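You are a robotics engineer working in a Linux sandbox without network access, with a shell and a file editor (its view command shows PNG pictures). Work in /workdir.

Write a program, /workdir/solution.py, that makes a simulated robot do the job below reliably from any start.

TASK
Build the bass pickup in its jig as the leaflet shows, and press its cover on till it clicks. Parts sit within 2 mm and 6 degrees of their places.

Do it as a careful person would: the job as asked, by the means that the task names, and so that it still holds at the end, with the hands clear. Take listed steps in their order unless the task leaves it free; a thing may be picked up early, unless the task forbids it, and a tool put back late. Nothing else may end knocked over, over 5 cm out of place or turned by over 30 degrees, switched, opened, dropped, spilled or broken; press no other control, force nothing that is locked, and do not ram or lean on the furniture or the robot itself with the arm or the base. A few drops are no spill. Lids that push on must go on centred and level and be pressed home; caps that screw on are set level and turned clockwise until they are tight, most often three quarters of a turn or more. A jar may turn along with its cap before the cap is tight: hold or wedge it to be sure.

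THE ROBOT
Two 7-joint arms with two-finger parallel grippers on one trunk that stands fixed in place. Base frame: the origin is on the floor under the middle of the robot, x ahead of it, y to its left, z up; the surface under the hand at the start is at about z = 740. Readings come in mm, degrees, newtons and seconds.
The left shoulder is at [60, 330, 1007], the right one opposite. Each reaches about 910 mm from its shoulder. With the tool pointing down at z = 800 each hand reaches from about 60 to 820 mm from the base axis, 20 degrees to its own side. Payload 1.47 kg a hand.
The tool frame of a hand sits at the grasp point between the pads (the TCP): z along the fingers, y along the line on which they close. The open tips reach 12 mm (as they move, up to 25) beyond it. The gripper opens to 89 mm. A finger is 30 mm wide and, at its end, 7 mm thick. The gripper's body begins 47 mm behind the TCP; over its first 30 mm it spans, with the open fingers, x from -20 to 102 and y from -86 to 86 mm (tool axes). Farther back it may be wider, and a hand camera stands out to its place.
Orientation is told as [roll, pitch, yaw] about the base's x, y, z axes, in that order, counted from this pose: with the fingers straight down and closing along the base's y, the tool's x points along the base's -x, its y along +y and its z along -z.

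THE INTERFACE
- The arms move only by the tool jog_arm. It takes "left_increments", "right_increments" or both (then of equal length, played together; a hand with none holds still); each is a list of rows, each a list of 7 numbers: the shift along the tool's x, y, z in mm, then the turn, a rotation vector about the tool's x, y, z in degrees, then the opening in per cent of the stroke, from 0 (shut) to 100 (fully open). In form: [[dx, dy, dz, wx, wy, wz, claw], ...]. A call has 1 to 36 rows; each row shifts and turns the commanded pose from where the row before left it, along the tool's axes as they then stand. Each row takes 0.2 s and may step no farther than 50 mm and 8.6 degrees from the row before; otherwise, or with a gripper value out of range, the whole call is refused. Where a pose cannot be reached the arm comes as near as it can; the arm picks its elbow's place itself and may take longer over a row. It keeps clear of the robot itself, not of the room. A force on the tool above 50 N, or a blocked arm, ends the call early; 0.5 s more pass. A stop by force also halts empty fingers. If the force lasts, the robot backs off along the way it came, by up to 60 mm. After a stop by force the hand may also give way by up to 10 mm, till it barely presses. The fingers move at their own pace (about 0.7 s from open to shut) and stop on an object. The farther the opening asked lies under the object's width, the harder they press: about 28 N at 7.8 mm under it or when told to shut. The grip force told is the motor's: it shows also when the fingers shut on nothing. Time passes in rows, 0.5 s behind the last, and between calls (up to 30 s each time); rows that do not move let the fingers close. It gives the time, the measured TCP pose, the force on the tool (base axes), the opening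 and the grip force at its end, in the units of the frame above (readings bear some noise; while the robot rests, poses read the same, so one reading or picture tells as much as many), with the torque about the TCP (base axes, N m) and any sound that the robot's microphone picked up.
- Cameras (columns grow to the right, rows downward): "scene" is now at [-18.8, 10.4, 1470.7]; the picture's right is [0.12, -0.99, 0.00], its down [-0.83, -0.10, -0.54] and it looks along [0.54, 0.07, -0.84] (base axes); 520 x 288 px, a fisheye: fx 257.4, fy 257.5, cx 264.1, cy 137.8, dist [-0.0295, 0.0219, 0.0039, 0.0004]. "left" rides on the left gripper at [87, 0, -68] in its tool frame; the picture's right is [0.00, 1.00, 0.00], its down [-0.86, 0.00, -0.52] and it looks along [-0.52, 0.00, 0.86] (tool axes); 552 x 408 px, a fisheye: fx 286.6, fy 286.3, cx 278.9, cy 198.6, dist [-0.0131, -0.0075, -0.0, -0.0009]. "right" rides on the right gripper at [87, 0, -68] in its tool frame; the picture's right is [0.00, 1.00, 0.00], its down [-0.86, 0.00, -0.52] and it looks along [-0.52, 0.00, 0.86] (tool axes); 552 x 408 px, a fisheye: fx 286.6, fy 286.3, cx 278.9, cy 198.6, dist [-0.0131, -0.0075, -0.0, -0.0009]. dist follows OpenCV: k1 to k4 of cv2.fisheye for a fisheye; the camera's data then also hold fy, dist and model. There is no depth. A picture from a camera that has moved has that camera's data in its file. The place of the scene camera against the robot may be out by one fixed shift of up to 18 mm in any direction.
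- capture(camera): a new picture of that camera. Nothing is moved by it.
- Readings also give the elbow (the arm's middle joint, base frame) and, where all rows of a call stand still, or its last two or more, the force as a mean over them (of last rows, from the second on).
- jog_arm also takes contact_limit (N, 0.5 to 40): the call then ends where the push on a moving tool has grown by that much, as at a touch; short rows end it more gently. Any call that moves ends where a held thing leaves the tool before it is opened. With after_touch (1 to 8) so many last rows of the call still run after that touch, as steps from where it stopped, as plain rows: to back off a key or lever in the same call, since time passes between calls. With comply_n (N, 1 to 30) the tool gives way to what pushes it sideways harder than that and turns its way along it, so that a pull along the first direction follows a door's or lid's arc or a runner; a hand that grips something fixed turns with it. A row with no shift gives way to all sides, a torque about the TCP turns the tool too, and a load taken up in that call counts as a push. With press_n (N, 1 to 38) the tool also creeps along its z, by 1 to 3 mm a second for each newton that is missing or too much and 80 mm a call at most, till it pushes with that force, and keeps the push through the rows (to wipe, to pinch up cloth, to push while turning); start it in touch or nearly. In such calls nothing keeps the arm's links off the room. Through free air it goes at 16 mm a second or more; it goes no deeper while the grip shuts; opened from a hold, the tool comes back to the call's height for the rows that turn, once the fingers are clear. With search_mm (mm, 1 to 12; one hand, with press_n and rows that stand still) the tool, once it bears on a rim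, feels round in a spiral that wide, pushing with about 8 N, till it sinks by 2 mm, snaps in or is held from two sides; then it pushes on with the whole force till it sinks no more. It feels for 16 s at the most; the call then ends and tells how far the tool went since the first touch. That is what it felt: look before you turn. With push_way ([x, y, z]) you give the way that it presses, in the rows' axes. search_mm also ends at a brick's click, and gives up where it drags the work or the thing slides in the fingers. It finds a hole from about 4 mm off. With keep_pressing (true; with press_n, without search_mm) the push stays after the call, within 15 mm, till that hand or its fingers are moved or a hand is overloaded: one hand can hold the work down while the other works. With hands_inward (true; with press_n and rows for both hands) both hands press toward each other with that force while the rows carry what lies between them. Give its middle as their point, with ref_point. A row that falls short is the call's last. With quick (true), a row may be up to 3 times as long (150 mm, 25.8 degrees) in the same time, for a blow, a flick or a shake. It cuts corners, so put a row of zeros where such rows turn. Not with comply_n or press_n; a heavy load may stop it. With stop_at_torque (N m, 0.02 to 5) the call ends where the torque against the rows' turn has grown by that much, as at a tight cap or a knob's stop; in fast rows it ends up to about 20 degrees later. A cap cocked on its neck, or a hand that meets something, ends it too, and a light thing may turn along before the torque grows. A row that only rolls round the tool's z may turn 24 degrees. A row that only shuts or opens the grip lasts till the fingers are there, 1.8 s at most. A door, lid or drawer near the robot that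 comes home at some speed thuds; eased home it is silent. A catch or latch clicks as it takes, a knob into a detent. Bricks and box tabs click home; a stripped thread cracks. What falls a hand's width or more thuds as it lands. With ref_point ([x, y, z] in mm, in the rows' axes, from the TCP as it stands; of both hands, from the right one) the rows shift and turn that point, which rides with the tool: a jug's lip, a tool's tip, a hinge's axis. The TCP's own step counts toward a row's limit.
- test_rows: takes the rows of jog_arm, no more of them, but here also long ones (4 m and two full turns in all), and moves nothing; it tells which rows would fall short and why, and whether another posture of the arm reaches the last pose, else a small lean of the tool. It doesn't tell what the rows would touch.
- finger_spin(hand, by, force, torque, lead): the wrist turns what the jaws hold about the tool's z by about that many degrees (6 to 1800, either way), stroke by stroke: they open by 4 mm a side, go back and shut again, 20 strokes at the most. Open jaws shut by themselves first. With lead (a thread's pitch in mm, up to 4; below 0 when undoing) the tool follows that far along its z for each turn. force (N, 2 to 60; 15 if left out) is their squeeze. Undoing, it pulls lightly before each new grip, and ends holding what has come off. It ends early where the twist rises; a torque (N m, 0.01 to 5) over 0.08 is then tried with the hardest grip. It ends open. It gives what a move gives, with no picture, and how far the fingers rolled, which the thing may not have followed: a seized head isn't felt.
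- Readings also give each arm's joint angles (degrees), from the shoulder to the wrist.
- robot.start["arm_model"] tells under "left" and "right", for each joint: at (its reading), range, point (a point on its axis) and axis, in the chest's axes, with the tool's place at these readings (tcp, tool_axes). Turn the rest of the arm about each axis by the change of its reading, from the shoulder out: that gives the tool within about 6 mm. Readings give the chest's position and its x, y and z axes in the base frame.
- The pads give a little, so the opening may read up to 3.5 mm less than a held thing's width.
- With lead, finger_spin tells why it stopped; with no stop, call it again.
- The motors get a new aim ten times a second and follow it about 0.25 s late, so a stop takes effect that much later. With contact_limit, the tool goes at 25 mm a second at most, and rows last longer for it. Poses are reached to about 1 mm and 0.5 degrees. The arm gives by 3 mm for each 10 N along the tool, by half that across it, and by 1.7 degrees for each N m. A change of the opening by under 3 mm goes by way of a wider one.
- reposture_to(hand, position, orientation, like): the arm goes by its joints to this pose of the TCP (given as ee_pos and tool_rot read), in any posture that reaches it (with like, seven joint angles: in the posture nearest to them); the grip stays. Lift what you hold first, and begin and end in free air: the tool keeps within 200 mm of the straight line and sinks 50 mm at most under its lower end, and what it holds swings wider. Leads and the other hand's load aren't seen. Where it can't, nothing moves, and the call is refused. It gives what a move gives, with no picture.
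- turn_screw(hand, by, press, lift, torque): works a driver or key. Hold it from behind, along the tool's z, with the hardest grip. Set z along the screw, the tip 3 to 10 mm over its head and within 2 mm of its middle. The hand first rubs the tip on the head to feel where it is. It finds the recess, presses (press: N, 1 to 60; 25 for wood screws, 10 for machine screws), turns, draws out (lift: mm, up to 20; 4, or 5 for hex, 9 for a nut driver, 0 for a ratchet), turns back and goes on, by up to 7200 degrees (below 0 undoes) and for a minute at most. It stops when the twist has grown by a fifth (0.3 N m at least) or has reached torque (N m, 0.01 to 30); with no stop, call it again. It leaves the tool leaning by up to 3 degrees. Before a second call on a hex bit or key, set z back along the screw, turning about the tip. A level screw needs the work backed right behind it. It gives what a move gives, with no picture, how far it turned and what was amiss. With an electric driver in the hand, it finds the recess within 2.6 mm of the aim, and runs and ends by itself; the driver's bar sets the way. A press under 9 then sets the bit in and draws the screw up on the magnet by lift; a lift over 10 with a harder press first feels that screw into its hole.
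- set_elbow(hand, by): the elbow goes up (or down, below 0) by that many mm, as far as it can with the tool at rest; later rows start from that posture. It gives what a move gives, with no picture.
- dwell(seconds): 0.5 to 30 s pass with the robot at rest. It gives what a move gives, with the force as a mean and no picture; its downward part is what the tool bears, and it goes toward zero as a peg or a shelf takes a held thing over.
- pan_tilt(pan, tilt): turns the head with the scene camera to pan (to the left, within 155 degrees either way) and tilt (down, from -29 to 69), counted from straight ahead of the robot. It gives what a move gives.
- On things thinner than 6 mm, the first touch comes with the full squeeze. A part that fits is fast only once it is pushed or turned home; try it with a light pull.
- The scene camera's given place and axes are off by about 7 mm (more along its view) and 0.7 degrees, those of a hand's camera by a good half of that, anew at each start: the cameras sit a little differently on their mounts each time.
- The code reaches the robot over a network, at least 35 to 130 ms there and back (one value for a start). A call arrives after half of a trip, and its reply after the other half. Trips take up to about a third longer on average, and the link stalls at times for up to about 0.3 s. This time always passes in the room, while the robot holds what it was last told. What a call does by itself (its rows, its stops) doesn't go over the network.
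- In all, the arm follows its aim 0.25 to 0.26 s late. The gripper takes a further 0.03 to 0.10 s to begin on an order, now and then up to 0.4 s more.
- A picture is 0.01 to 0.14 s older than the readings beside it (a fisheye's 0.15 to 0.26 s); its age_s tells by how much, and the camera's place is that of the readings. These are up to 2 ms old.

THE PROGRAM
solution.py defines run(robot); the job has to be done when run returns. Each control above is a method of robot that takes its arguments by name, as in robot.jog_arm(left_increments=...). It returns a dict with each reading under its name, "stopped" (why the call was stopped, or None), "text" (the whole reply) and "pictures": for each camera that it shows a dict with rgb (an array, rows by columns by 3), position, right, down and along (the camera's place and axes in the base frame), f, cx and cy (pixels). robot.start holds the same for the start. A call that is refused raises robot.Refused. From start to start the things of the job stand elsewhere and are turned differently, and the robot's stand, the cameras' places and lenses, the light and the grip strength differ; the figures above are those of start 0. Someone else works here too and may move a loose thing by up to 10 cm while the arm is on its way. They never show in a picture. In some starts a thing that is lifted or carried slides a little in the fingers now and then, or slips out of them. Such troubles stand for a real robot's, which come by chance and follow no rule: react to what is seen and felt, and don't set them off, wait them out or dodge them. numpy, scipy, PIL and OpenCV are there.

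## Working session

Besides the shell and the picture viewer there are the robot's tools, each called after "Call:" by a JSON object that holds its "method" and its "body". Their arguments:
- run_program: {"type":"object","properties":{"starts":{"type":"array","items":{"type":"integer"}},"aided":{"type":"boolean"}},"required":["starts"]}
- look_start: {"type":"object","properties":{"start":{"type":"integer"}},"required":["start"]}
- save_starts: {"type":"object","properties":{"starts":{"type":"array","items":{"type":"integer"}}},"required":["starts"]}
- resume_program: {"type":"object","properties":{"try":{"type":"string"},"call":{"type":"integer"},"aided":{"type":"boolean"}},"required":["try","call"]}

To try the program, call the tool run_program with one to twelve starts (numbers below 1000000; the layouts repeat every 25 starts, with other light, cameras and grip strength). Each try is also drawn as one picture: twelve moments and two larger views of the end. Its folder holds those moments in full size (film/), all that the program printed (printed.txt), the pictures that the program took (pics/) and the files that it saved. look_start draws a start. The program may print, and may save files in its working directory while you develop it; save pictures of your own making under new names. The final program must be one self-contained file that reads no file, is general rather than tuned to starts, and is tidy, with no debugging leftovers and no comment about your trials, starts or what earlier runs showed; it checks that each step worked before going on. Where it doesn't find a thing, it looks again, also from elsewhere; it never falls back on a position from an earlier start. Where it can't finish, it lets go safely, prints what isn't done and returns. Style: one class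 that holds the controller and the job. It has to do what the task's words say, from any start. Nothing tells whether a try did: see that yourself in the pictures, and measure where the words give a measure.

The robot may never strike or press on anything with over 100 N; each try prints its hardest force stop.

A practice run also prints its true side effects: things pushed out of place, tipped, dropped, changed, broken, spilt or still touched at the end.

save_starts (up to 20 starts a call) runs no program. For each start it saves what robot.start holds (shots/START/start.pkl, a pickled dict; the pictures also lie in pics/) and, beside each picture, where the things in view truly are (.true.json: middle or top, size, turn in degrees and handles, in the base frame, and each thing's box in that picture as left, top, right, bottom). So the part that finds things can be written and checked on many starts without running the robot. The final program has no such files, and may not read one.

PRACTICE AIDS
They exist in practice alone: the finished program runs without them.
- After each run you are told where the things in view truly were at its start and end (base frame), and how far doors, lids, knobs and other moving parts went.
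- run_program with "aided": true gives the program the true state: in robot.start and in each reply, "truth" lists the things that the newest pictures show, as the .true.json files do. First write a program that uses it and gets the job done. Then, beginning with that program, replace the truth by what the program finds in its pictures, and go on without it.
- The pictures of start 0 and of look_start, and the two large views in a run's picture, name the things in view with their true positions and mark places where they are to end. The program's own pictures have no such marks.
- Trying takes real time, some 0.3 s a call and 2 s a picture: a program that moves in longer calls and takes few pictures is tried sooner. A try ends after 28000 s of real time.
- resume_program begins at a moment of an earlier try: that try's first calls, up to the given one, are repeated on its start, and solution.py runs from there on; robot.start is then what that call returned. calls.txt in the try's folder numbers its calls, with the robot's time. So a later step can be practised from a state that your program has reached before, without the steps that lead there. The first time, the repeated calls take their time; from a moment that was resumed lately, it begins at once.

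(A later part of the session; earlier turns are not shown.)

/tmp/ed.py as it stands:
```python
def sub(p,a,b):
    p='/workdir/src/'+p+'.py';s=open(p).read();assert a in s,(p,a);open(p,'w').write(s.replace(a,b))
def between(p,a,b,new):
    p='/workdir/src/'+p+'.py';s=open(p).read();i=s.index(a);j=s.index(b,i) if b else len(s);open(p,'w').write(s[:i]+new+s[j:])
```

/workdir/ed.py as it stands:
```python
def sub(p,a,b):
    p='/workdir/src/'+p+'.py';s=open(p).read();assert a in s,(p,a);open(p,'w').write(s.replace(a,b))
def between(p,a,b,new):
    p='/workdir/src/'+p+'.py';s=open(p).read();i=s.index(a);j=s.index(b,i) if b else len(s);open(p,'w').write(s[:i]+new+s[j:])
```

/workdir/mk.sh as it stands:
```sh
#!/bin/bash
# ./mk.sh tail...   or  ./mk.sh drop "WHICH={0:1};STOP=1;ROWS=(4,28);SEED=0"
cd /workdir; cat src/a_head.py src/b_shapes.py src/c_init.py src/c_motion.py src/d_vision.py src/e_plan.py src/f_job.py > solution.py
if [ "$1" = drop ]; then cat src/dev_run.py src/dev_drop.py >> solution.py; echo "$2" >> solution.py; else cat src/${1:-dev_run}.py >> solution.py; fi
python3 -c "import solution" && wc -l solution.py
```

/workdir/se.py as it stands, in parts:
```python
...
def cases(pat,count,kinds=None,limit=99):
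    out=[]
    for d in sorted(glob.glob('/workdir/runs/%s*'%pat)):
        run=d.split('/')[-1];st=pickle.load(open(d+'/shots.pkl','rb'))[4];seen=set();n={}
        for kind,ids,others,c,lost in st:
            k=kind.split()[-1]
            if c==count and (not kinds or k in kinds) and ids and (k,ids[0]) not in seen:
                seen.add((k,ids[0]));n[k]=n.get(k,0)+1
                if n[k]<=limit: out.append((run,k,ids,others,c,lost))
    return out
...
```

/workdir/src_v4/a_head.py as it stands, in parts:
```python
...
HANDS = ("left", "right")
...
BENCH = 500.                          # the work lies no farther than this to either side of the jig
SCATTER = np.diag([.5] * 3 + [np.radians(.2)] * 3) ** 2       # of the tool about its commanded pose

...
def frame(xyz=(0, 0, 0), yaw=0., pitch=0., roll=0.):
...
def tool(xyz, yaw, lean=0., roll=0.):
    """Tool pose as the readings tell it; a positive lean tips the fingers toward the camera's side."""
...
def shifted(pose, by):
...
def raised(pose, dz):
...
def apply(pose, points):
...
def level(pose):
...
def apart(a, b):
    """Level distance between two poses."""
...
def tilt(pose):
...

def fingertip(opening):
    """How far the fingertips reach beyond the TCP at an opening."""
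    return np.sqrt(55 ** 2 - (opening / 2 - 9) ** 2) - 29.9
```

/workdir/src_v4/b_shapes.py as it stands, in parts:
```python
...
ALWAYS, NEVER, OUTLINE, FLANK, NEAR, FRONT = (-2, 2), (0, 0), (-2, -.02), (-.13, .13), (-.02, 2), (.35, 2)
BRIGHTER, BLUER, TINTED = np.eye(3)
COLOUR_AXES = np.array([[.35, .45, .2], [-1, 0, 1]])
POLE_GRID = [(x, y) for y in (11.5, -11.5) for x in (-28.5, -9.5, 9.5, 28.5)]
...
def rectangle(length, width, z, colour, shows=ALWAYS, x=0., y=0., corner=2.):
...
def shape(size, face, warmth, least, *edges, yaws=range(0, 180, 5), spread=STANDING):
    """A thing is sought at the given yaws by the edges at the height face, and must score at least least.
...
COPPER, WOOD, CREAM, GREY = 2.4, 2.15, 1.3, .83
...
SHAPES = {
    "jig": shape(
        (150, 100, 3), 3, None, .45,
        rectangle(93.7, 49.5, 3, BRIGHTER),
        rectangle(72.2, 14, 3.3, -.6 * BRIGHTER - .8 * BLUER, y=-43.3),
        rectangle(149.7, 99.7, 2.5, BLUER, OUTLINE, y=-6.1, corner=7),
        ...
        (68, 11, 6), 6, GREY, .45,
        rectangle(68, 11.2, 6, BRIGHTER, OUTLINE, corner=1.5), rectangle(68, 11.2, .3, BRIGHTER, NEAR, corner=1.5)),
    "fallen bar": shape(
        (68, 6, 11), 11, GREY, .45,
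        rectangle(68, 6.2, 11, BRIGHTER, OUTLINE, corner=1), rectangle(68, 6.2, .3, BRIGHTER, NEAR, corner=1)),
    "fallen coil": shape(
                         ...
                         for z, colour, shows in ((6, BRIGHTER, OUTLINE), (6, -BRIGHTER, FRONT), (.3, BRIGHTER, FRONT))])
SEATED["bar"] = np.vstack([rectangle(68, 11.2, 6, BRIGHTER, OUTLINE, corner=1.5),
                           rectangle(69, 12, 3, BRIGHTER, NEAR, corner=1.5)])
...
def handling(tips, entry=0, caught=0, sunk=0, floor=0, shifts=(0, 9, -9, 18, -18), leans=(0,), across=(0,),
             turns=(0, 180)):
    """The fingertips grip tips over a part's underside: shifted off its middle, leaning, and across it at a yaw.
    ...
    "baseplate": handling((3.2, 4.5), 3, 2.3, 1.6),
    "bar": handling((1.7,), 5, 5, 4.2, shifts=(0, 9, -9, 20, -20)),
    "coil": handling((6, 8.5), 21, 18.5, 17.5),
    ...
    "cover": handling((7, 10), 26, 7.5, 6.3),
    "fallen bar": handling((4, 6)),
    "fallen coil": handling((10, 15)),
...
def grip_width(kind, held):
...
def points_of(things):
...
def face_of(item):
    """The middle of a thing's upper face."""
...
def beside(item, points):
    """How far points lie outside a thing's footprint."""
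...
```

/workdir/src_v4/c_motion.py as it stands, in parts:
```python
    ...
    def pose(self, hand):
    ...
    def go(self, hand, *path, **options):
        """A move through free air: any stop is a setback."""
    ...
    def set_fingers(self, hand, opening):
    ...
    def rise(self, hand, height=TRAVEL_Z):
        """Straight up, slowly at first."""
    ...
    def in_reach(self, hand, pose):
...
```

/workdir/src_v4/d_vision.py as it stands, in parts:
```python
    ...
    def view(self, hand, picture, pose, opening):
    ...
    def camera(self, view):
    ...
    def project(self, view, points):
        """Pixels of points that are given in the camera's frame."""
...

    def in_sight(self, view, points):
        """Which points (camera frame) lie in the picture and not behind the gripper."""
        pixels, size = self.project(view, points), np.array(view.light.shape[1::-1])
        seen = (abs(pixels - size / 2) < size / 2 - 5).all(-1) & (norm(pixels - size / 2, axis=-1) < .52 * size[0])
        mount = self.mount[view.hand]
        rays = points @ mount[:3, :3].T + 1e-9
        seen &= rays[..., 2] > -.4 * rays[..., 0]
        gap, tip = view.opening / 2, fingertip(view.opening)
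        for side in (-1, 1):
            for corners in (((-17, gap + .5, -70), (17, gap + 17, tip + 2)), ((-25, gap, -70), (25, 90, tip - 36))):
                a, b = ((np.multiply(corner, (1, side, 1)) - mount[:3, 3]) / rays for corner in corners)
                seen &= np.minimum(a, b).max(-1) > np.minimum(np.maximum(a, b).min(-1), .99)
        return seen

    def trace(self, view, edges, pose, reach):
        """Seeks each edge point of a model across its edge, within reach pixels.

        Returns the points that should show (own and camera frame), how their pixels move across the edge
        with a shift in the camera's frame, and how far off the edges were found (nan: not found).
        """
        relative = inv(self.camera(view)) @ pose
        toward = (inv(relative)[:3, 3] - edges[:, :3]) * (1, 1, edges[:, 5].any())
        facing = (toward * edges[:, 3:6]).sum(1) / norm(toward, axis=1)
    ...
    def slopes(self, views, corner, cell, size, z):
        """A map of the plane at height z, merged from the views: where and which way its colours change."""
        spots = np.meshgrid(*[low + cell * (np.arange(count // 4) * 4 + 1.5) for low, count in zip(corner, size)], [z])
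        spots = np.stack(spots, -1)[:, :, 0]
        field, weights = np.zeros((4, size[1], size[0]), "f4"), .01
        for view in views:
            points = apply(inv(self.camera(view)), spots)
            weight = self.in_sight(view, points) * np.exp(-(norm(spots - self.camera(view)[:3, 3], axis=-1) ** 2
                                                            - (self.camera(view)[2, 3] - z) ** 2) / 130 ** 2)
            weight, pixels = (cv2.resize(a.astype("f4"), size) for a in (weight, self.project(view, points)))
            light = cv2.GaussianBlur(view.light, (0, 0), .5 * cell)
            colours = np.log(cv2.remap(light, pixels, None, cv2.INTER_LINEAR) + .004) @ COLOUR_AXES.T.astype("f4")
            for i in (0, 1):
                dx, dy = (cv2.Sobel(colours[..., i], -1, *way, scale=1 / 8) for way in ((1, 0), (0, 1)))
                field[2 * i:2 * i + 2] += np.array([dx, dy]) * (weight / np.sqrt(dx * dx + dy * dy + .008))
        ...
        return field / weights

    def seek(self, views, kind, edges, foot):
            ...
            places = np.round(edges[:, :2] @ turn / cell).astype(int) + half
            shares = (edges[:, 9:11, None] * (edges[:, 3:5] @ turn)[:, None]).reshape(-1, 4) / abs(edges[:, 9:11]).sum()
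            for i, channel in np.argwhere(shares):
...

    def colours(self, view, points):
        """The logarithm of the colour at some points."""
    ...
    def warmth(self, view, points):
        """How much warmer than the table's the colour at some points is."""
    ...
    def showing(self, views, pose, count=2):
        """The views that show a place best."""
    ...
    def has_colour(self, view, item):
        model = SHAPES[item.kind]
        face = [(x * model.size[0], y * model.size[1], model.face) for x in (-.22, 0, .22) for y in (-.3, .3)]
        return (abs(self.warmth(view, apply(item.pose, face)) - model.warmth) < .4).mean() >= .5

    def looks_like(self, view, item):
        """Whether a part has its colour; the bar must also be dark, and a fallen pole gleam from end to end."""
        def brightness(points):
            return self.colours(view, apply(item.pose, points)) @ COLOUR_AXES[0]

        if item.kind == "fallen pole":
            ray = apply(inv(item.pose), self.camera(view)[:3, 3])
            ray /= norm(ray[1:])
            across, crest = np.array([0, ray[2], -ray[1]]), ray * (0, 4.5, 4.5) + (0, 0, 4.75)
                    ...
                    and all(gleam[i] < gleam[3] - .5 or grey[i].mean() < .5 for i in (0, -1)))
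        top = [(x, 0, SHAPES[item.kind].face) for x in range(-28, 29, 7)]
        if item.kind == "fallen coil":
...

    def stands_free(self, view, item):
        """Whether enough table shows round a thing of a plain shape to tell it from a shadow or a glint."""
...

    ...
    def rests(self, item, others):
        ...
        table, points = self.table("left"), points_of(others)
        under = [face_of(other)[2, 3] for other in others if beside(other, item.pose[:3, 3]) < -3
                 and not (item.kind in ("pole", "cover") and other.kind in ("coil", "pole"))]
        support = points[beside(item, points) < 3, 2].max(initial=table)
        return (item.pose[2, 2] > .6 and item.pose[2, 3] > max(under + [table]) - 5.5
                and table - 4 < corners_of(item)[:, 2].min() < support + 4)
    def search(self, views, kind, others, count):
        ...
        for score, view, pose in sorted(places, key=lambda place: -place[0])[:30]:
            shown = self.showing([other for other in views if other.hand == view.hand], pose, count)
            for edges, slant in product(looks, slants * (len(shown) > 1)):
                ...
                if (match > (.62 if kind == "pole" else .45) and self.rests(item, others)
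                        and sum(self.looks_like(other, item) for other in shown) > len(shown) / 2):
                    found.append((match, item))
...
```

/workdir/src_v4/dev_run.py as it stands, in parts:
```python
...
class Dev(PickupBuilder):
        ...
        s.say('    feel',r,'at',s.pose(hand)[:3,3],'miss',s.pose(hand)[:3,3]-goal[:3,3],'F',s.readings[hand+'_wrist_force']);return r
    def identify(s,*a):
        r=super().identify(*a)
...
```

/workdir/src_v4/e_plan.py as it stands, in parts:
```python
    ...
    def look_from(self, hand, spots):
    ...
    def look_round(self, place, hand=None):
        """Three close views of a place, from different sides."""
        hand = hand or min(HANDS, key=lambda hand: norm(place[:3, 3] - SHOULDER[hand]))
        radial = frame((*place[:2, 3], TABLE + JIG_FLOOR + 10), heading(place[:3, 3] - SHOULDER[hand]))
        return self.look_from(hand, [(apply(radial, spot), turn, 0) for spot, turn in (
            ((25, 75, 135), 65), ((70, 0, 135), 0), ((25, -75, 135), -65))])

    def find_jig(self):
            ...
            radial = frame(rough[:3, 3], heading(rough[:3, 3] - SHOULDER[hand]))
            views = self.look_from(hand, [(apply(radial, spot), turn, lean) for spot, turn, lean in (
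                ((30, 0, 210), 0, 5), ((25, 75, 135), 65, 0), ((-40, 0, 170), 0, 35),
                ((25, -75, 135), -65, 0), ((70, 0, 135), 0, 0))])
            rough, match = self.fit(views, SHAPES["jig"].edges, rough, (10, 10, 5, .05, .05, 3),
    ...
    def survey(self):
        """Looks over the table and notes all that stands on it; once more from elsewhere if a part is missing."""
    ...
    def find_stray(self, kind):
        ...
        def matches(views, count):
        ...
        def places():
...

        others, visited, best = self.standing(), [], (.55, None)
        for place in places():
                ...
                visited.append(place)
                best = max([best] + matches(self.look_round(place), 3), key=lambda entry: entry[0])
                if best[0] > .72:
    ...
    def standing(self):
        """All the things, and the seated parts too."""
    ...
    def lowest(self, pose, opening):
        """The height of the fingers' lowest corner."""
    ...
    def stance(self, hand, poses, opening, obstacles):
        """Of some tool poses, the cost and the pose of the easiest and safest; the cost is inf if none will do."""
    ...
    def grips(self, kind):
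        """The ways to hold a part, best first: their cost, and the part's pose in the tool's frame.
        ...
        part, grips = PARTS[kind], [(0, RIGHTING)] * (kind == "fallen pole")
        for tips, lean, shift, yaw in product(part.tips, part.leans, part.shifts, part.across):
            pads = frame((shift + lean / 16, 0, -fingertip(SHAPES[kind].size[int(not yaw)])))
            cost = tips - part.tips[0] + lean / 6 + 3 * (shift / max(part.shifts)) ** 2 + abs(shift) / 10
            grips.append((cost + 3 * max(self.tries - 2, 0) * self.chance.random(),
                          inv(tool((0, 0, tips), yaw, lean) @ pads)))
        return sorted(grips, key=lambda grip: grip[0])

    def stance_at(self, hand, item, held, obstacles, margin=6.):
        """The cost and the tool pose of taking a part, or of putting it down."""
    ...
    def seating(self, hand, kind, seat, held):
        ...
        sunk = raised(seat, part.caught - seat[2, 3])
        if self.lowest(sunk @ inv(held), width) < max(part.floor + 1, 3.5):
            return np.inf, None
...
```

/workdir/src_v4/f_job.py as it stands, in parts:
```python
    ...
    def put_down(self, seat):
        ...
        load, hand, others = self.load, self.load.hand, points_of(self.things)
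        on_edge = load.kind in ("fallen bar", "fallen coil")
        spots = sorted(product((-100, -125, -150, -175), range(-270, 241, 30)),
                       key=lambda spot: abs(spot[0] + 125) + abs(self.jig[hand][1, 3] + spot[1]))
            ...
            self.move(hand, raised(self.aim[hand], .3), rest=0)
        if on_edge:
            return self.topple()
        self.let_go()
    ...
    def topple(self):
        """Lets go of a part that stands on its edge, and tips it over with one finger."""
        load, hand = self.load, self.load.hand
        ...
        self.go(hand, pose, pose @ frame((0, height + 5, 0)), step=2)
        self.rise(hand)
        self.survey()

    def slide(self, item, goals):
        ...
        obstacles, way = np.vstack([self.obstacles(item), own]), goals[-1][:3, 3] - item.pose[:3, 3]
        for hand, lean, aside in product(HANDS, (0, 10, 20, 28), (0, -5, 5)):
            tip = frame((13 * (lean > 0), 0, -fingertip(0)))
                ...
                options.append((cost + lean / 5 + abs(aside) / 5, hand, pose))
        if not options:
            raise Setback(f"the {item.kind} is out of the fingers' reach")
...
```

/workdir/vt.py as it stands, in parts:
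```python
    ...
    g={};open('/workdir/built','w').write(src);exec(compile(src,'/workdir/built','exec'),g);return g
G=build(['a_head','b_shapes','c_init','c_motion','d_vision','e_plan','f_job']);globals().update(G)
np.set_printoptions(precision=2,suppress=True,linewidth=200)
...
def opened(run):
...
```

View /workdir/v/a.png

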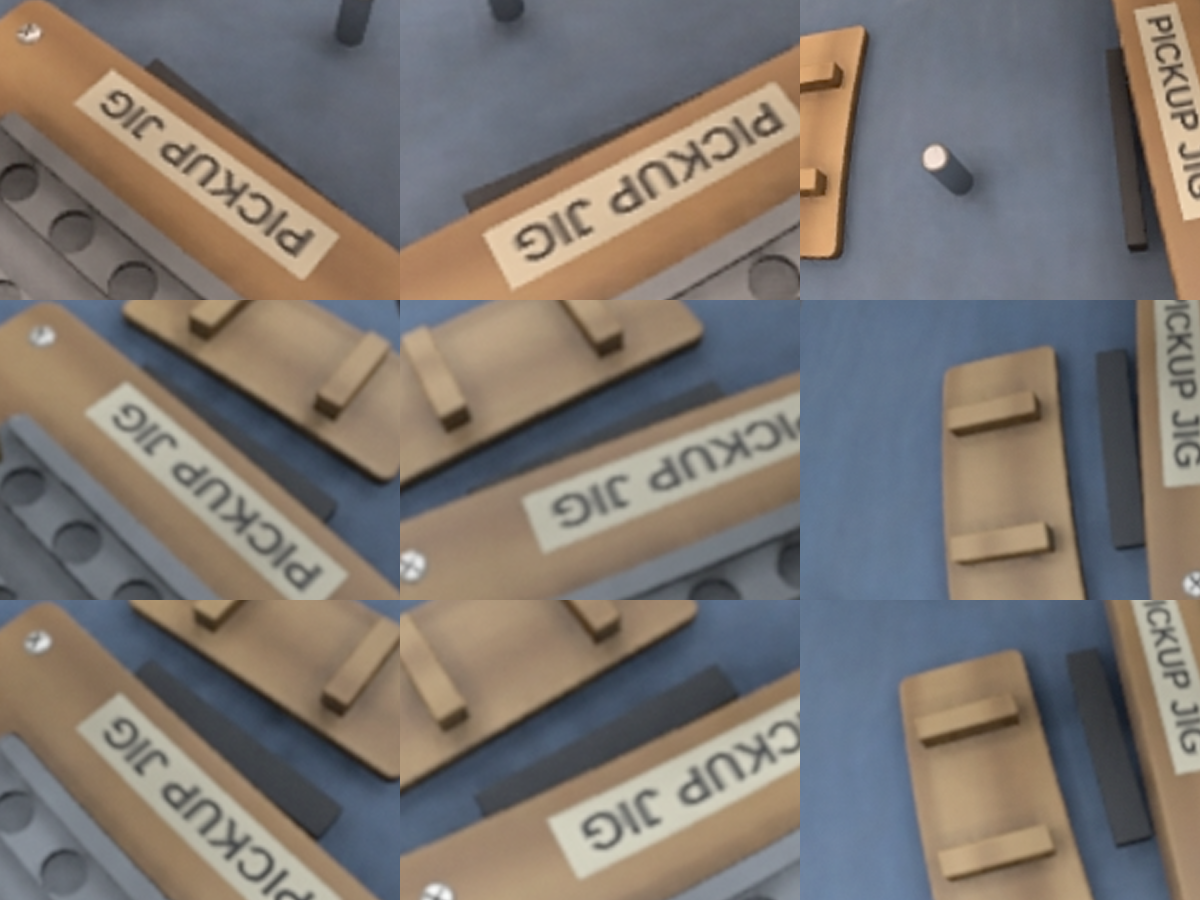

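```bash
cd /workdir; cat > e1.py <<'EOF'
from ed import *
sub('b_shapes','''COLOUR_AXES =''','''OFF_BAR = BRIGHTER + .6 * TINTED
COLOUR_AXES =''')
sub('b_shapes','''rectangle(68, 11.2, 6, BRIGHTER, OUTLINE, corner=1.5), rectangle(68, 11.2, .3, BRIGHTER, NEAR, corner=1.5)),''','''rectangle(68, 11.2, 6, OFF_BAR, OUTLINE, corner=1.5), rectangle(68, 11.2, .3, OFF_BAR, NEAR, corner=1.5)),''')
sub('b_shapes','''rectangle(68, 6.2, 11, BRIGHTER, OUTLINE, corner=1), rectangle(68, 6.2, .3, BRIGHTER, NEAR, corner=1)),''','''rectangle(68, 6.2, 11, OFF_BAR, OUTLINE, corner=1), rectangle(68, 6.2, .3, OFF_BAR, NEAR, corner=1)),''')
sub('b_shapes','''np.vstack([rectangle(68, 11.2, 6, BRIGHTER, OUTLINE, corner=1.5),''','''np.vstack([rectangle(68, 11.2, 6, OFF_BAR, OUTLINE, corner=1.5),''')
between('d_vision','''    def in_sight(''','''    def trace(''','''    def in_sight(self, view, points):
        """Which points (camera frame) lie in the picture, and neither behind the gripper nor behind the jig."""
        pixels, size = self.project(view, points), np.array(view.light.shape[1::-1])
        seen = (abs(pixels - size / 2) < size / 2 - 5).all(-1) & (norm(pixels - size / 2, axis=-1) < .52 * size[0])
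        mount = self.mount[view.hand]
        rays = points @ mount[:3, :3].T
        seen &= rays[..., 2] > -.4 * rays[..., 0]
        gap, tip = view.opening / 2, fingertip(view.opening)
        for side in (-1, 1):
            for corners in (((-17, gap + .5, -70), (17, gap + 17, tip + 2)), ((-25, gap, -70), (25, 90, tip - 36))):
                seen &= passes(mount, points, np.multiply(corners, (1, side, 1)))
        if self.jig:
            eye = inv(self.jig[view.hand]) @ self.camera(view)
            seen &= passes(eye, points, [(-75, -56, -30), (75, 44, 3)]) | (apply(eye, points)[..., 2] > -5)
        return seen

''')
sub('a_head','''def fingertip(''','''def passes(eye, points, box):
    """Which rays to some points (in the eye's frame) pass a box, given by two corners."""
    a, b = ((corner - eye[:3, 3]) / (points @ eye[:3, :3].T + 1e-9) for corner in np.array(box))
    return np.minimum(a, b).max(-1) > np.minimum(np.maximum(a, b).min(-1), .99)


def fingertip(''')
sub('d_vision','''np.zeros((4, size[1], size[0]), "f4"), .01''','''np.zeros((6, size[1], size[0]), "f4"), .01''')
sub('d_vision','''            for i in (0, 1):
                dx, dy = (cv2.Sobel(colours[..., i], -1,''','''            tint = abs(view.table_blue - colours[..., 1] - GREY).astype("f4")
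            for i, colour in enumerate((colours[..., 0], colours[..., 1], tint)):
                dx, dy = (cv2.Sobel(colour, -1,''')
sub('d_vision','''(edges[:, 9:11, None] * (edges[:, 3:5] @ turn)[:, None]).reshape(-1, 4) / abs(edges[:, 9:11]).sum()''','''(edges[:, 9:12, None] * (edges[:, 3:5] @ turn)[:, None]).reshape(-1, 6) / abs(edges[:, 9:12]).sum()''')
EOF
python3 e1.py
cat > t4.py <<'EOF'
from vt import *
import re
def stats(b,v,kind,P):
    m=SHAPES[kind];top=apply(P,[(x,0,m.face) for x in range(-28,29,7)])
    vis=b.in_sight(v,apply(inv(b.camera(v)),top))
    if vis.sum()<5: return 'hid'
    top=top[vis];L=np.log(v.light[::4,::4]+.004);tb=np.median((L@COLOUR_AXES[0])[L@COLOUR_AXES[1]>v.table_blue-.12])
    br=b.colours(v,top)@COLOUR_AXES[0];w=b.warmth(v,top)
    ar=apply(P,rectangle(80,37,3,BRIGHTER)[:,:3]);ba=np.median(b.colours(v,ar)@COLOUR_AXES[0])
    return 'b%5.2f a%5.2f p%4.2f w%4.2f/%4.2f'%(np.median(br)-tb,np.median(br)-ba,np.ptp(br),np.median(w),np.ptp(w))
def P_(x,y,z,yaw,k): return frame((x,y,z-SHAPES[k].size[2]/2),yaw)
for run,i,L in (('027_start28',41,[(583,13,764.5,84,'bar',1)]),('027_start28',62,[(564,7,745.5,86,'fallen bar',1),(617,12,780,90,'bar',0),(612,17,767,90,'fallen bar',0),(625,10,764,90,'bar',0)]),
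   ('027_start28',86,[(564,7,745.5,86,'fallen bar',1),(613,4,767,90,'bar',0),(563,-8,760,90,'bar',0)]),('027_start28',89,[(669,219,750,35,'bar',0)]),
   ('027_start32',41,[(509,96,743,94,'bar',1),(463,230,741,101,'bar',0),(575,110,764,90,'bar',0)]),('027_start32',44,[(509,96,743,94,'bar',1),(519,106,763,90,'bar',0)]),('027_start32',64,[(563,97,768,90,'bar',0),(575,110,764,90,'bar',0),(575,110,762,90,'bar',0)]),
   ('026_start25',52,[(674.5,60,764,90,'bar',1)]),('026_start26',62,[(674.5,-40,764,90,'bar',1)]),('026_start29',43,[(517,-23,757,84,'bar',1)]),('027_start33',41,[(636,7,765,97,'bar',1),(625,-40,764,90,'bar',0)])):
    b,V,F=opened(run)
    for x,y,z,yaw,k,ok in L: print(run,i,'TRUE ' if ok else 'false',x,y,' | '.join(stats(b,V[j],k,P_(x,y,z,yaw,k)) for j in range(i,i+3)))
EOF
python3 t4.py
```

```text
027_start28 41 TRUE  583 13 b-1.17 a-1.24 p0.14 w0.83/0.07 | b-0.96 a-1.17 p0.22 w0.84/0.05 | b-0.87 a-0.85 p0.57 w0.83/0.05
027_start28 62 TRUE  564 7 hid | hid | b-1.76 a-1.69 p0.83 w0.86/0.10
027_start28 62 false 617 12 b-0.88 a-1.13 p1.85 w0.80/0.81 | b-0.23 a-0.54 p2.13 w0.74/1.55 | b-0.19 a-0.05 p0.60 w0.77/0.91
027_start28 62 false 612 17 b-0.60 a-0.73 p1.98 w0.83/0.08 | b-0.01 a-0.14 p1.17 w0.76/0.07 | b-0.54 a-0.48 p2.17 w0.79/1.79
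027_start28 62 false 625 10 b 0.19 a 0.18 p0.39 w0.77/0.04 | b 0.29 a 0.35 p0.32 w0.75/0.04 | b-0.29 a-0.23 p0.52 w0.77/0.04
027_start28 86 TRUE  564 7 b-1.68 a-1.59 p0.39 w0.90/0.50 | b-1.43 a-1.46 p0.38 w0.85/0.92 | b-1.73 a-1.50 p0.95 w0.84/0.07
027_start28 86 false 613 4 b 0.13 a-0.13 p1.05 w0.76/0.15 | b-0.21 a-0.66 p0.96 w0.76/0.06 | b-0.39 a-0.50 p2.09 w0.78/0.10
027_start28 86 false 563 -8 b-0.44 a-0.33 p0.43 w0.10/0.16 | b-0.59 a-0.55 p0.29 w0.09/0.30 | b-1.90 a-1.79 p1.21 w0.73/0.68
027_start28 89 false 669 219 b-1.28 a-0.52 p0.55 w0.20/0.13 | b-2.59 a-1.83 p0.20 w1.70/0.22 | b-2.59 a-1.78 p0.20 w1.80/0.77
027_start32 41 TRUE  509 96 b-1.17 a-1.15 p0.43 w1.02/0.65 | hid | b-1.15 a-1.18 p0.26 w0.79/0.08
027_start32 41 false 463 230 b-2.62 a-1.85 p0.24 w1.85/0.22 | b-2.41 a-0.58 p0.31 w1.87/0.10 | hid
027_start32 41 false 575 110 b-0.19 a-0.10 p0.49 w0.77/0.07 | b 0.16 a-0.01 p0.44 w0.74/0.03 | b-0.14 a 0.02 p0.38 w0.75/0.03
027_start32 44 TRUE  509 96 b-1.31 a-1.10 p0.17 w0.81/0.05 | b-1.32 a-1.43 p0.25 w0.79/0.08 | b-1.68 a-1.57 p0.47 w0.86/0.08
027_start32 44 false 519 106 b-1.43 a-1.57 p0.28 w0.86/0.66 | b-1.45 a-1.89 p0.81 w0.80/0.77 | b 0.11 a 0.02 p0.28 w2.29/0.11
027_start32 64 false 563 97 b-0.62 a-0.85 p1.14 w0.77/2.45 | b 0.14 a-0.41 p1.18 w0.75/0.09 | b-0.66 a-0.74 p2.01 w0.81/1.41
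027_start32 64 false 575 110 b 0.30 a 0.33 p0.30 w0.75/0.03 | b 0.42 a 0.44 p0.38 w0.75/0.06 | b-0.21 a-0.20 p0.30 w0.75/0.06
027_start32 64 false 575 110 b 0.32 a 0.44 p0.31 w0.76/0.03 | b 0.44 a 0.49 p0.32 w0.75/0.06 | b-0.16 a-0.19 p0.28 w0.75/0.06
026_start25 52 TRUE  674.5 60 b-1.19 a-1.07 p0.15 w0.84/0.09 | b-1.15 a-0.90 p0.28 w0.84/0.05 | b-1.44 a-1.04 p0.53 w0.82/0.06
026_start26 62 TRUE  674.5 -40 b-1.04 a-0.91 p0.37 w0.83/0.04 | b-1.30 a-1.02 p0.29 w0.82/0.06 | b-0.80 a-0.90 p0.12 w0.82/0.03
026_start29 43 TRUE  517 -23 b-1.11 a-1.07 p0.62 w0.83/0.05 | b-1.35 a-1.34 p0.66 w0.85/0.03 | b-1.14 a-1.19 p0.18 w0.84/0.06
027_start33 41 TRUE  636 7 b-1.09 a-1.23 p0.06 w0.84/0.06 | b-0.97 a-1.08 p0.20 w0.84/0.10 | b-0.94 a-0.94 p0.43 w0.82/0.05
027_start33 41 false 625 -40 b 0.42 a 0.35 p0.47 w1.97/2.00 | b 0.41 a 0.22 p0.36 w1.66/1.69 | b 0.70 a 0.51 p0.73 w1.95/1.93
```

```bash
cd /workdir; cat > e2.py <<'EOF'
from ed import *
between('d_vision','''        top = [(x, 0, SHAPES[item.kind].face) for x in range(-28, 29, 7)]''','''    def stands_free''','''        model = SHAPES[item.kind]
        top = np.array([(x, y * model.size[1], model.face) for x in range(-28, 29, 7) for y in (-.2, 0, .2)])
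        if item.kind == "fallen coil":
            return np.median(self.warmth(view, apply(item.pose, top))) > COPPER
        if "bar" in item.kind:
            top = top[self.in_sight(view, apply(inv(self.camera(view)) @ item.pose, top))]
            dark = np.median(brightness(rectangle(80, 37, 3, BRIGHTER)[:, :3])) - .5
            return len(top) > 12 and (
                (brightness(top) < dark) & (abs(self.warmth(view, apply(item.pose, top)) - GREY) < .3)).mean() > .8
        return self.has_colour(view, item)

''')
sub('d_vision','''        under = [face_of(other)[2, 3] for other in others if beside(other, item.pose[:3, 3]) < -3
                 and not (item.kind in ("pole", "cover") and other.kind in ("coil", "pole"))]''','''        under = [face_of(other)[2, 3] - 3 * (other.kind in ("jig", "baseplate")) for other in others
                 if beside(other, item.pose[:3, 3]) < -3
                 and not (item.kind in ("pole", "cover") and other.kind in ("coil", "pole"))]''')
sub('d_vision','''item.pose[2, 3] > max(under + [table]) - 5.5''','''item.pose[2, 3] > max(under + [table - 2]) - 2.5''')
sub('d_vision','''if other.hand == view.hand], pose, count)''','''if other.hand == view.hand], pose @ face, count)''')
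sub('d_vision','''            shown = self.showing([other for other in views if other.hand == view.hand], pose @ face, count)
            for edges, slant in product(looks, slants * (len(shown) > 1)):''','''            shown = self.showing([other for other in views if other.hand == view.hand], pose @ face, count)
            for edges, slant in product(looks, slants * (len(shown) > 1)):''')
sub('d_vision','''> len(shown) / 2):''','''>= max(2, len(shown) / 2)):''')
sub('e_plan','''        """Three close views of a place, from different sides."""''','''        """Close views of a place from all round."""''')
sub('e_plan','''[(apply(radial, spot), turn, 0) for spot, turn in (
            ((25, 75, 135), 65), ((70, 0, 135), 0), ((25, -75, 135), -65))])''','''[(apply(radial, spot), turn, lean) for spot, turn, lean in ROUND_VIEWS])''')
sub('e_plan','''            views = self.look_from(hand, [(apply(radial, spot), turn, lean) for spot, turn, lean in (
                ((30, 0, 210), 0, 5), ((25, 75, 135), 65, 0), ((-40, 0, 170), 0, 35),
                ((25, -75, 135), -65, 0), ((70, 0, 135), 0, 0))])''','''            views = self.look_from(hand, [(apply(radial, spot), turn, lean)
                                          for spot, turn, lean in [((30, 0, 210), 0, 5)] + ROUND_VIEWS])''')
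sub('e_plan','''matches(self.look_round(place), 3)''','''matches(self.look_round(place), 4)''')
sub('a_head','''SCATTER =''','''# Views from all round a place: the camera's spot (x away from the shoulder), the tool's turn and its lean.
ROUND_VIEWS = [((25, 75, 135), 65, 0), ((-40, 0, 170), 0, 35), ((25, -75, 135), -65, 0), ((70, 0, 135), 0, 0)]
SCATTER =''')
EOF
python3 e2.py; sed -i 's/if c==count and/if (c==count or c>2<count) and/' se.py
(OMP_NUM_THREADS=1 python3 se.py 027_start[23][82] 3 bar 3; OMP_NUM_THREADS=1 python3 se.py 026_start2[59] 3 bar 1) | cut -c1-220
```

```text
027_start28 bar v41 29s T[[583, 13, 765, -96, 180]] | OK1.0 0.88  | BAD 0.67 f[584, 7, 768, 0, 0, 84]
027_start28 bar v62 23s T[[564, 7, 745, -94, 90]] | BAD 0.56 b[657, 140, 754, -1, 2, 165]
027_start28 bar v83 21s T[[564, 7, 745, -94, 90]] | BAD 0.52 b[661, 141, 754, -1, -4, 172]
027_start32 bar v41 24s T[[509, 96, 743, -86, 0]]
027_start32 bar v44 35s T[[509, 96, 743, -86, 0]] | OK0.9 0.79  | BAD 0.61 b[512, 102, 749, 1, 13, 100]
027_start32 bar v64 27s T[[509, 96, 743, -86, 0]] | OK0.9 0.79  | BAD 0.48 b[453, 223, 755, 0, -1, 99]
026_start25 bar v52 50s T[[674, 60, 764, -90, 0]] | OK1.0 0.89  | BAD 0.78 b[675, 56, 765, 0, 0, 90]
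026_start29 bar v43 47s T[[517, -23, 757, -96, 0]] | OK0.7 0.95  | BAD 0.78 b[516, -28, 756, 0, 0, 84]
```

```bash
cd /workdir; cat > e3.py <<'EOF'
from ed import *
between('e_plan','''        others, visited, best = self.standing(), [], (.55, None)''','''    def identify''','''        others, visited, best = self.standing(), [], (.65 if kind == "bar" else .55, None)
        for place in places():
            if len(visited) < 5 and all(apart(place, other) > 30 for other in visited):
                visited.append(place)
                best = max([best] + matches(self.look_round(place), 4), key=lambda entry: entry[0])
                if best[0] > .72:
                    break
        return [self.settled(best[1], others)] if best[1] else []

    def settled(self, item, others):
        """A part that seems to lie level, set exactly on what bears it."""
        points, bottom, table = points_of(others), item.pose[2, 3], self.table("left")
        support = points[(beside(item, points) < 0) & (points[:, 2] < bottom + 3), 2].max(initial=table)
        doubt = 3 if support == table or item.kind == "fallen pole" else 1.8 * (item.kind != "baseplate")
        if abs(bottom - support) < doubt and tilt(item.pose) < 4:
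            item.pose = raised(level(item.pose), support - bottom)
        return item

''')
sub('b_shapes','''    "bar": handling((1.7,), 5, 5, 4.2, shifts=(0, 9, -9, 20, -20)),''','''    "bar": handling((1.7,), 5, 5, 4.2, shifts=(0, 9, -9, 14, -14, 20, -20), across=(0, 90)),''')
sub('b_shapes','''    "fallen bar": handling((4, 6)),''','''    "fallen bar": handling((4, 6), shifts=(0, 9, -9, 14, -14, 20, -20), across=(0, 90)),''')
between('e_plan','''        for tips, lean, shift, yaw in product(''','''        return sorted(grips''','''        for tips, lean, shift, yaw in product(part.tips, part.leans, part.shifts, part.across):
            length, width = SHAPES[kind].size[:2][::-1 if yaw else 1]
            if abs(shift) < length / 2 + 11.5:
                pads = frame((shift + lean / 16, 0, -fingertip(width)))
                cost = tips - part.tips[0] + lean / 6 + 3 * (shift / max(part.shifts)) ** 2 + abs(shift) / 10
                grips.append((cost + 6 * (width > 60) + 3 * max(self.tries - 2, 0) * self.chance.random(),
                              inv(tool((0, 0, tips), yaw, lean) @ pads)))
''')
sub('e_plan','''        if self.lowest(sunk @ inv(held), width) < max(part.floor + 1, 3.5):''','''        if grip_width(kind, held) > width or self.lowest(sunk @ inv(held), width) < max(part.floor + 1, 3.5):''')
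between('f_job','''        on_edge = load.kind in''','''        spots =''','''        on_edge = load.kind in ("fallen bar", "fallen coil")
''')
sub('f_job','''        if on_edge:
            return self.topple()''','''        if on_edge and grip_width(load.kind, load.pose) < 60:
            return self.topple()''')
between('f_job','''        """Lets go of a part that stands on its edge''','''        self.rise(hand)
        self.survey()''','''        """Lets go of a part that stands on its edge, and tips it over with one finger that rises as it pushes."""
        load, hand = self.load, self.load.hand
        _, width, height = SHAPES[load.kind].size
        opening, touch = width + height + 4, apply(self.aim[hand] @ load.pose, (0, 0, .65 * height))[2]
        self.set_fingers(hand, opening)
        self.load = None
        pose = raised(self.aim[hand], touch - self.lowest(self.aim[hand], opening))
        near = pose @ frame((0, height / 2 + 1, 0))
        self.go(hand, pose, near, raised(near @ frame((0, height + 2, 0)), .4 * height), step=2)
''')
between('f_job','''        for hand, lean, aside in product(HANDS, (0, 10''','''        if not options''','''        for hand, lean, along, aside in product(HANDS, (0, 10, 20, 28), (0, -.2, .2), (0, -5, 5, -8.5, 8.5)):
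            spot, tip = (along * model.size[0], aside, 2), frame((13 * (lean > 0), 0, -fingertip(0)))
            poses = [level(face_of(item)) @ tool(spot, turn, lean) @ tip for turn in range(0, 360, 15)]
            cost, pose = self.stance(hand, [pose for pose in poses if self.in_reach(hand, shifted(pose, way))],
                                     0, obstacles)
            if pose is not None:
                options.append((cost + lean / 5 + abs(aside) ** 2 / 25 + 20 * abs(along), hand, pose))
''')
EOF
python3 e3.py; ./mk.sh drop "WHICH={1:1,2:1,4:1,5:1,6:1,7:1};STOP=8;ROWS=(5,22);SEED=1"
```

```text
1401 solution.py
```

```bash
cd /workdir; cat > e4.py <<'EOF'
from ed import *
sub('f_job','''        for hand, lean, along, aside in product(HANDS, (0, 10, 20, 28), (0, -.2, .2), (0, -5, 5, -8.5, 8.5)):
''','''        asides = [aside for aside in (0, -5, 5, -8.5, 8.5) if abs(aside) < model.size[1] / 2 + 3.5]
        for hand, lean, along, aside in product(HANDS, (0, 10, 20, 28), (0, -.2, .2), asides):
''')
EOF
python3 e4.py; ./mk.sh drop "WHICH={1:1,2:1,4:1,5:1,6:1};STOP=7;ROWS=(5,20);SEED=1"
```

```text
1402 solution.py
```

Call:
{"method": "run_program", "body": {"starts": [28,32,34,35,36], "aided": true}}

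```text
start 28: the program ran to its end; ended at 310 s after 206 calls; force stops 0; side effects: none; picture: runs/028_start28/film.png
truly, at the start (base frame, mm): pickup baseplate middle [518.0, 202.0, 750.0], turned 65.0 degrees; ferrite bar middle [441.0, 34.0, 757.0], turned -95.0 degrees; wound coil middle [661.0, 234.0, 746.0], turned 36.0 degrees; wound coil middle [651.0, 141.0, 746.0], turned 168.0 degrees; pole piece middle [506.0, 6.0, 752.0], turned 168.0 degrees; pole piece middle [474.0, -198.0, 752.0], turned 3.0 degrees; pole piece middle [582.0, -362.0, 752.0], turned -102.0 degrees; pole piece middle [697.0, -75.0, 752.0], turned -63.0 degrees; pole piece middle [569.0, -188.0, 752.0], turned -179.0 degrees; pole piece middle [543.0, 122.0, 752.0], turned 62.0 degrees; pole piece middle [524.0, -185.0, 752.0], turned -74.0 degrees; pickup cover middle [502.0, -103.0, 750.0], turned -126.0 degrees; magnet rest middle [441.0, 34.0, 747.0], turned -95.0 degrees; pole holder middle [635.0, -180.0, 747.0], turned -90.0 degrees
truly, at the end (base frame, mm): pickup baseplate middle [625.0, 10.0, 769.0], turned -90.0 degrees; ferrite bar middle [616.0, 10.0, 768.0], turned -104.0 degrees; wound coil middle [661.0, 234.0, 746.0], turned 36.0 degrees; wound coil middle [651.0, 141.0, 746.0], turned 168.0 degrees; pole piece middle [506.0, 6.0, 752.0], turned 168.0 degrees; pole piece middle [474.0, -198.0, 752.0], turned 3.0 degrees; pole piece middle [582.0, -362.0, 752.0], turned -102.0 degrees; pole piece middle [697.0, -75.0, 752.0], turned -63.0 degrees; pole piece middle [569.0, -188.0, 752.0], turned -179.0 degrees; pole piece middle [543.0, 122.0, 752.0], turned 62.0 degrees; pole piece middle [524.0, -185.0, 752.0], turned -74.0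 degrees; pole piece middle [681.0, 24.0, 752.0], turned -37.0 degrees; pickup cover middle [502.0, -103.0, 750.0], turned -126.0 degrees; magnet rest middle [441.0, 34.0, 747.0], turned -95.0 degrees; pole holder middle [635.0, -180.0, 747.0], turned -90.0 degrees; leaflet middle [885.0, 14.0, 873.0], turned -89.0 degrees
Setback: the bar slipped out of the fingers
built 1 robot time 309.8 real 443

start 32: the program ran to its end; ended at 1774 s after 1080 calls; force stops 0; side effects: none; picture: runs/028_start32/film.png
truly, at the start (base frame, mm): pickup baseplate middle [421.0, 377.0, 750.0], turned 120.0 degrees; ferrite bar middle [471.0, 85.0, 757.0], turned -83.0 degrees; wound coil middle [536.0, 277.0, 746.0], turned 161.0 degrees; wound coil middle [456.0, 222.0, 746.0], turned 100.0 degrees; pole piece middle [469.0, -29.0, 752.0], turned 4.0 degrees; pole piece middle [547.0, 23.0, 752.0], turned -122.0 degrees; pole piece middle [662.0, -147.0, 752.0], turned -28.0 degrees; pole piece middle [641.0, -230.0, 752.0], turned 33.0 degrees; pole piece middle [502.0, -120.0, 752.0], turned 23.0 degrees; pole piece middle [399.0, 36.0, 752.0], turned -151.0 degrees; pole piece middle [661.0, -38.0, 752.0], turned -101.0 degrees; pickup cover middle [428.0, -178.0, 750.0], turned 84.0 degrees; pole holder middle [585.0, -80.0, 747.0], turned -90.0 degrees; magnet rest middle [471.0, 85.0, 747.0], turned -83.0 degrees; leaflet middle [802.0, 101.0, 873.0], turned -94.0 degrees
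truly, at the end (base frame, mm): pickup baseplate middle [575.0, 110.0, 769.0], turned 90.0 degrees; wound coil middle [564.0, 110.0, 773.0], turned 90.0 degrees; wound coil middle [586.0, 110.0, 773.0], turned 90.0 degrees; pole piece middle [564.0, 120.0, 773.0], turned 33.0 degrees; pole piece middle [547.0, 23.0, 752.0], turned -122.0 degrees; pole piece middle [662.0, -147.0, 752.0], turned -28.0 degrees; pole piece middle [641.0, -230.0, 752.0], turned 33.0 degrees; pole piece middle [624.0, 95.0, 752.0], turned -132.0 degrees; pole piece middle [563.0, 101.0, 773.0], turned 51.0 degrees; pole piece middle [564.0, 139.0, 773.0], turned -34.0 degrees; pole piece middle [661.0, -38.0, 752.0], turned -101.0 degrees; pickup cover middle [428.0, -178.0, 750.0], turned 84.0 degrees; magnet rest middle [471.0, 85.0, 747.0], turned -83.0 degrees; pole holder middle [585.0, -80.0, 747.0], turned -90.0 degrees; leaflet middle [802.0, 101.0, 873.0], turned -94.0 degrees; tuning machine middle [655.0, -524.0, 758.0], turned -90.0 degrees
Setback: the baseplate slipped out of the fingers
Setback: the bar slipped out of the fingers
Setback: the bar is no longer where it was
Setback: the bar does not go into its seat
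Setback: the coil slipped out of the fingers
Setback: the pole slipped out of the fingers
Setback: the pole slipped out of the fingers
Setback: the pole slipped out of the fingers
built 7 robot time 1774.1 real 1800

start 34: the program ran to its end; ended at 1532 s after 918 calls; force stops 0; side effects: bp pole3 is still touched; picture: runs/028_start34/film.png
truly, at the start (base frame, mm): pickup baseplate middle [763.0, 191.0, 751.0], turned 95.0 degrees; ferrite bar middle [541.0, 116.0, 757.0], turned -88.0 degrees; wound coil middle [552.0, 224.0, 746.0], turned -63.0 degrees; wound coil middle [678.0, 325.0, 746.0], turned 13.0 degrees; pole piece middle [616.0, -40.0, 752.0], turned -25.0 degrees; pole piece middle [698.0, -210.0, 752.0], turned 152.0 degrees; pole piece middle [577.0, -125.0, 752.0], turned -109.0 degrees; pole piece middle [476.0, 66.0, 752.0], turned -150.0 degrees; pole piece middle [737.0, 99.0, 752.0], turned 177.0 degrees; pole piece middle [527.0, -106.0, 752.0], turned -122.0 degrees; pole piece middle [595.0, 97.0, 752.0], turned -7.0 degrees; pole piece middle [613.0, 62.0, 752.0], turned -104.0 degrees; pickup cover middle [518.0, -13.0, 750.0], turned 110.0 degrees; magnet rest middle [541.0, 116.0, 747.0], turned -88.0 degrees; pole holder middle [685.0, -80.0, 747.0], turned -90.0 degrees
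truly, at the end (base frame, mm): pickup baseplate middle [675.0, 110.0, 769.0], turned 90.0 degrees; ferrite bar middle [675.0, 110.0, 764.0], turned -90.0 degrees; wound coil middle [686.0, 110.0, 773.0], turned -90.0 degrees; wound coil middle [663.0, 110.0, 773.0], turned -90.0 degrees; pole piece middle [616.0, -40.0, 752.0], turned -25.0 degrees; pole piece middle [698.0, -210.0, 752.0], turned 152.0 degrees; pole piece middle [577.0, -125.0, 752.0], turned -109.0 degrees; pole piece middle [564.0, -53.0, 830.0], turned -108.0 degrees; pole piece middle [737.0, 99.0, 752.0], turned 177.0 degrees; pole piece middle [687.0, 138.0, 773.0], turned -98.0 degrees; pole piece middle [595.0, 97.0, 752.0], turned -7.0 degrees; pole piece middle [613.0, 62.0, 752.0], turned -104.0 degrees; pickup cover middle [518.0, -13.0, 750.0], turned 110.0 degrees; pole holder middle [685.0, -80.0, 747.0], turned -90.0 degrees; magnet rest middle [541.0, 116.0, 747.0], turned -88.0 degrees; leaflet middle [917.0, 127.0, 873.0], turned -92.0 degrees
Setback: the bar slipped out of the fingers
Setback: the coil slipped out of the fingers
Setback: the pole slipped out of the fingers
Setback: the pole slipped out of the fingers
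Setback: the fallen pole is no longer where it was
Setback: the fallen pole is no longer where it was
Setback: right hand out of reach, approached as far as the arm can
Setback: right hand out of reach, approached as far as the arm can
Setback: right hand out of reach, approached as far as the arm can
Setback: right hand out of reach, approached as far as the arm can
Setback: right hand out of reach, approached as far as the arm can
Setback: right hand out of reach, approached as far as the arm can
Setback: right hand out of reach, approached as far as the arm can
EXC Setback('right hand out of reach, approached as far as the arm can')
built 5 robot time 1532.4 real 1360

start 35: the program ran to its end; ended at 1331 s after 835 calls; force stops 0; side effects: none; picture: runs/028_start35/film.png
truly, at the start (base frame, mm): pickup baseplate middle [559.0, 263.0, 751.0], turned 144.0 degrees; ferrite bar middle [531.0, 22.0, 757.0], turned -95.0 degrees; wound coil middle [707.0, 356.0, 746.0], turned -163.0 degrees; wound coil middle [546.0, 143.0, 746.0], turned -174.0 degrees; pole piece middle [464.0, 176.0, 752.0], turned 99.0 degrees; pole piece middle [618.0, -139.0, 752.0], turned -58.0 degrees; pole piece middle [581.0, 24.0, 752.0], turned 171.0 degrees; pole piece middle [612.0, -96.0, 752.0], turned -108.0 degrees; pole piece middle [592.0, -32.0, 752.0], turned -16.0 degrees; pole piece middle [750.0, -28.0, 752.0], turned -65.0 degrees; pole piece middle [503.0, -57.0, 752.0], turned 152.0 degrees; pole piece middle [755.0, 87.0, 752.0], turned -55.0 degrees; pickup cover middle [537.0, -184.0, 750.0], turned 94.0 degrees; magnet rest middle [531.0, 22.0, 747.0], turned -95.0 degrees; pole holder middle [685.0, -130.0, 747.0], turned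 -90.0 degrees
truly, at the end (base frame, mm): pickup baseplate middle [675.0, 60.0, 769.0], turned 90.0 degrees; wound coil middle [664.0, 60.0, 773.0], turned 90.0 degrees; wound coil middle [687.0, 61.0, 773.0], turned 90.0 degrees; pole piece middle [688.0, 71.0, 773.0], turned -67.0 degrees; pole piece middle [618.0, -139.0, 752.0], turned -58.0 degrees; pole piece middle [687.0, 51.0, 773.0], turned 162.0 degrees; pole piece middle [612.0, -96.0, 752.0], turned -108.0 degrees; pole piece middle [592.0, -32.0, 752.0], turned -16.0 degrees; pole piece middle [750.0, -28.0, 752.0], turned -65.0 degrees; pole piece middle [687.0, 89.0, 773.0], turned 175.0 degrees; pole piece middle [755.0, 87.0, 752.0], turned -55.0 degrees; pickup cover middle [537.0, -184.0, 750.0], turned 94.0 degrees; magnet rest middle [531.0, 22.0, 747.0], turned -95.0 degrees; pole holder middle [685.0, -130.0, 747.0], turned -90.0 degrees; leaflet middle [910.0, 13.0, 873.0], turned -96.0 degrees
Setback: the bar slipped out of the fingers
Setback: the coil slipped out of the fingers
Setback: the pole slipped out of the fingers
Setback: the pole slipped out of the fingers
Setback: the pole slipped out of the fingers
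built 7 robot time 1330.6 real 1153

start 36: the program ran to its end; ended at 1987 s after 1173 calls; force stops 0; side effects: none; picture: runs/028_start36/film.png
truly, at the start (base frame, mm): pickup baseplate middle [492.0, 27.0, 750.0], turned -95.0 degrees; ferrite bar middle [522.0, -136.0, 757.0], turned -93.0 degrees; wound coil middle [521.0, 174.0, 746.0], turned -112.0 degrees; wound coil middle [710.0, 202.0, 746.0], turned 62.0 degrees; pole piece middle [711.0, -407.0, 752.0], turned -52.0 degrees; pole piece middle [509.0, -54.0, 752.0], turned -111.0 degrees; pole piece middle [541.0, -270.0, 752.0], turned -80.0 degrees; pole piece middle [471.0, -167.0, 752.0], turned 160.0 degrees; pole piece middle [564.0, 85.0, 752.0], turned 124.0 degrees; pole piece middle [645.0, 56.0, 752.0], turned 65.0 degrees; pole piece middle [503.0, -272.0, 752.0], turned 159.0 degrees; pole piece middle [718.0, -4.0, 752.0], turned 100.0 degrees; pickup cover middle [534.0, -370.0, 750.0], turned 175.0 degrees; magnet rest middle [522.0, -136.0, 747.0], turned -93.0 degrees; pole holder middle [635.0, -230.0, 747.0], turned -90.0 degrees
truly, at the end (base frame, mm): pickup baseplate middle [625.0, -40.0, 769.0], turned -90.0 degrees; ferrite bar middle [625.0, -39.0, 764.0], turned -90.0 degrees; wound coil middle [637.0, -40.0, 773.0], turned -90.0 degrees; wound coil middle [614.0, -39.0, 773.0], turned -90.0 degrees; pole piece middle [711.0, -407.0, 752.0], turned -52.0 degrees; pole piece middle [509.0, -54.0, 752.0], turned -111.0 degrees; pole piece middle [541.0, -270.0, 752.0], turned -80.0 degrees; pole piece middle [637.0, -11.0, 773.0], turned -148.0 degrees; pole piece middle [564.0, 85.0, 752.0], turned 124.0 degrees; pole piece middle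 [645.0, 56.0, 752.0], turned 65.0 degrees; pole piece middle [501.0, -9.0, 745.0], turned 90.0 degrees; pole piece middle [718.0, -4.0, 752.0], turned 100.0 degrees; pickup cover middle [534.0, -370.0, 750.0], turned 175.0 degrees; magnet rest middle [522.0, -136.0, 747.0], turned -93.0 degrees; pole holder middle [635.0, -230.0, 747.0], turned -90.0 degrees; leaflet middle [888.0, -12.0, 873.0], turned -95.0 degrees
Setback: the bar slipped out of the fingers
Setback: the coil slipped out of the fingers
Setback: the pole slipped out of the fingers
Setback: the fingers missed the fallen pole
Setback: the fallen pole is no longer where it was
Setback: the pole slipped out of the fingers
Setback: the fallen pole is no longer where it was
Setback: the fallen pole is no longer where it was
Setback: the fallen pole is no longer where it was
Setback: the fallen pole is no longer where it was
Setback: the fallen pole is no longer where it was
built 5 robot time 1986.9 real 1825
```

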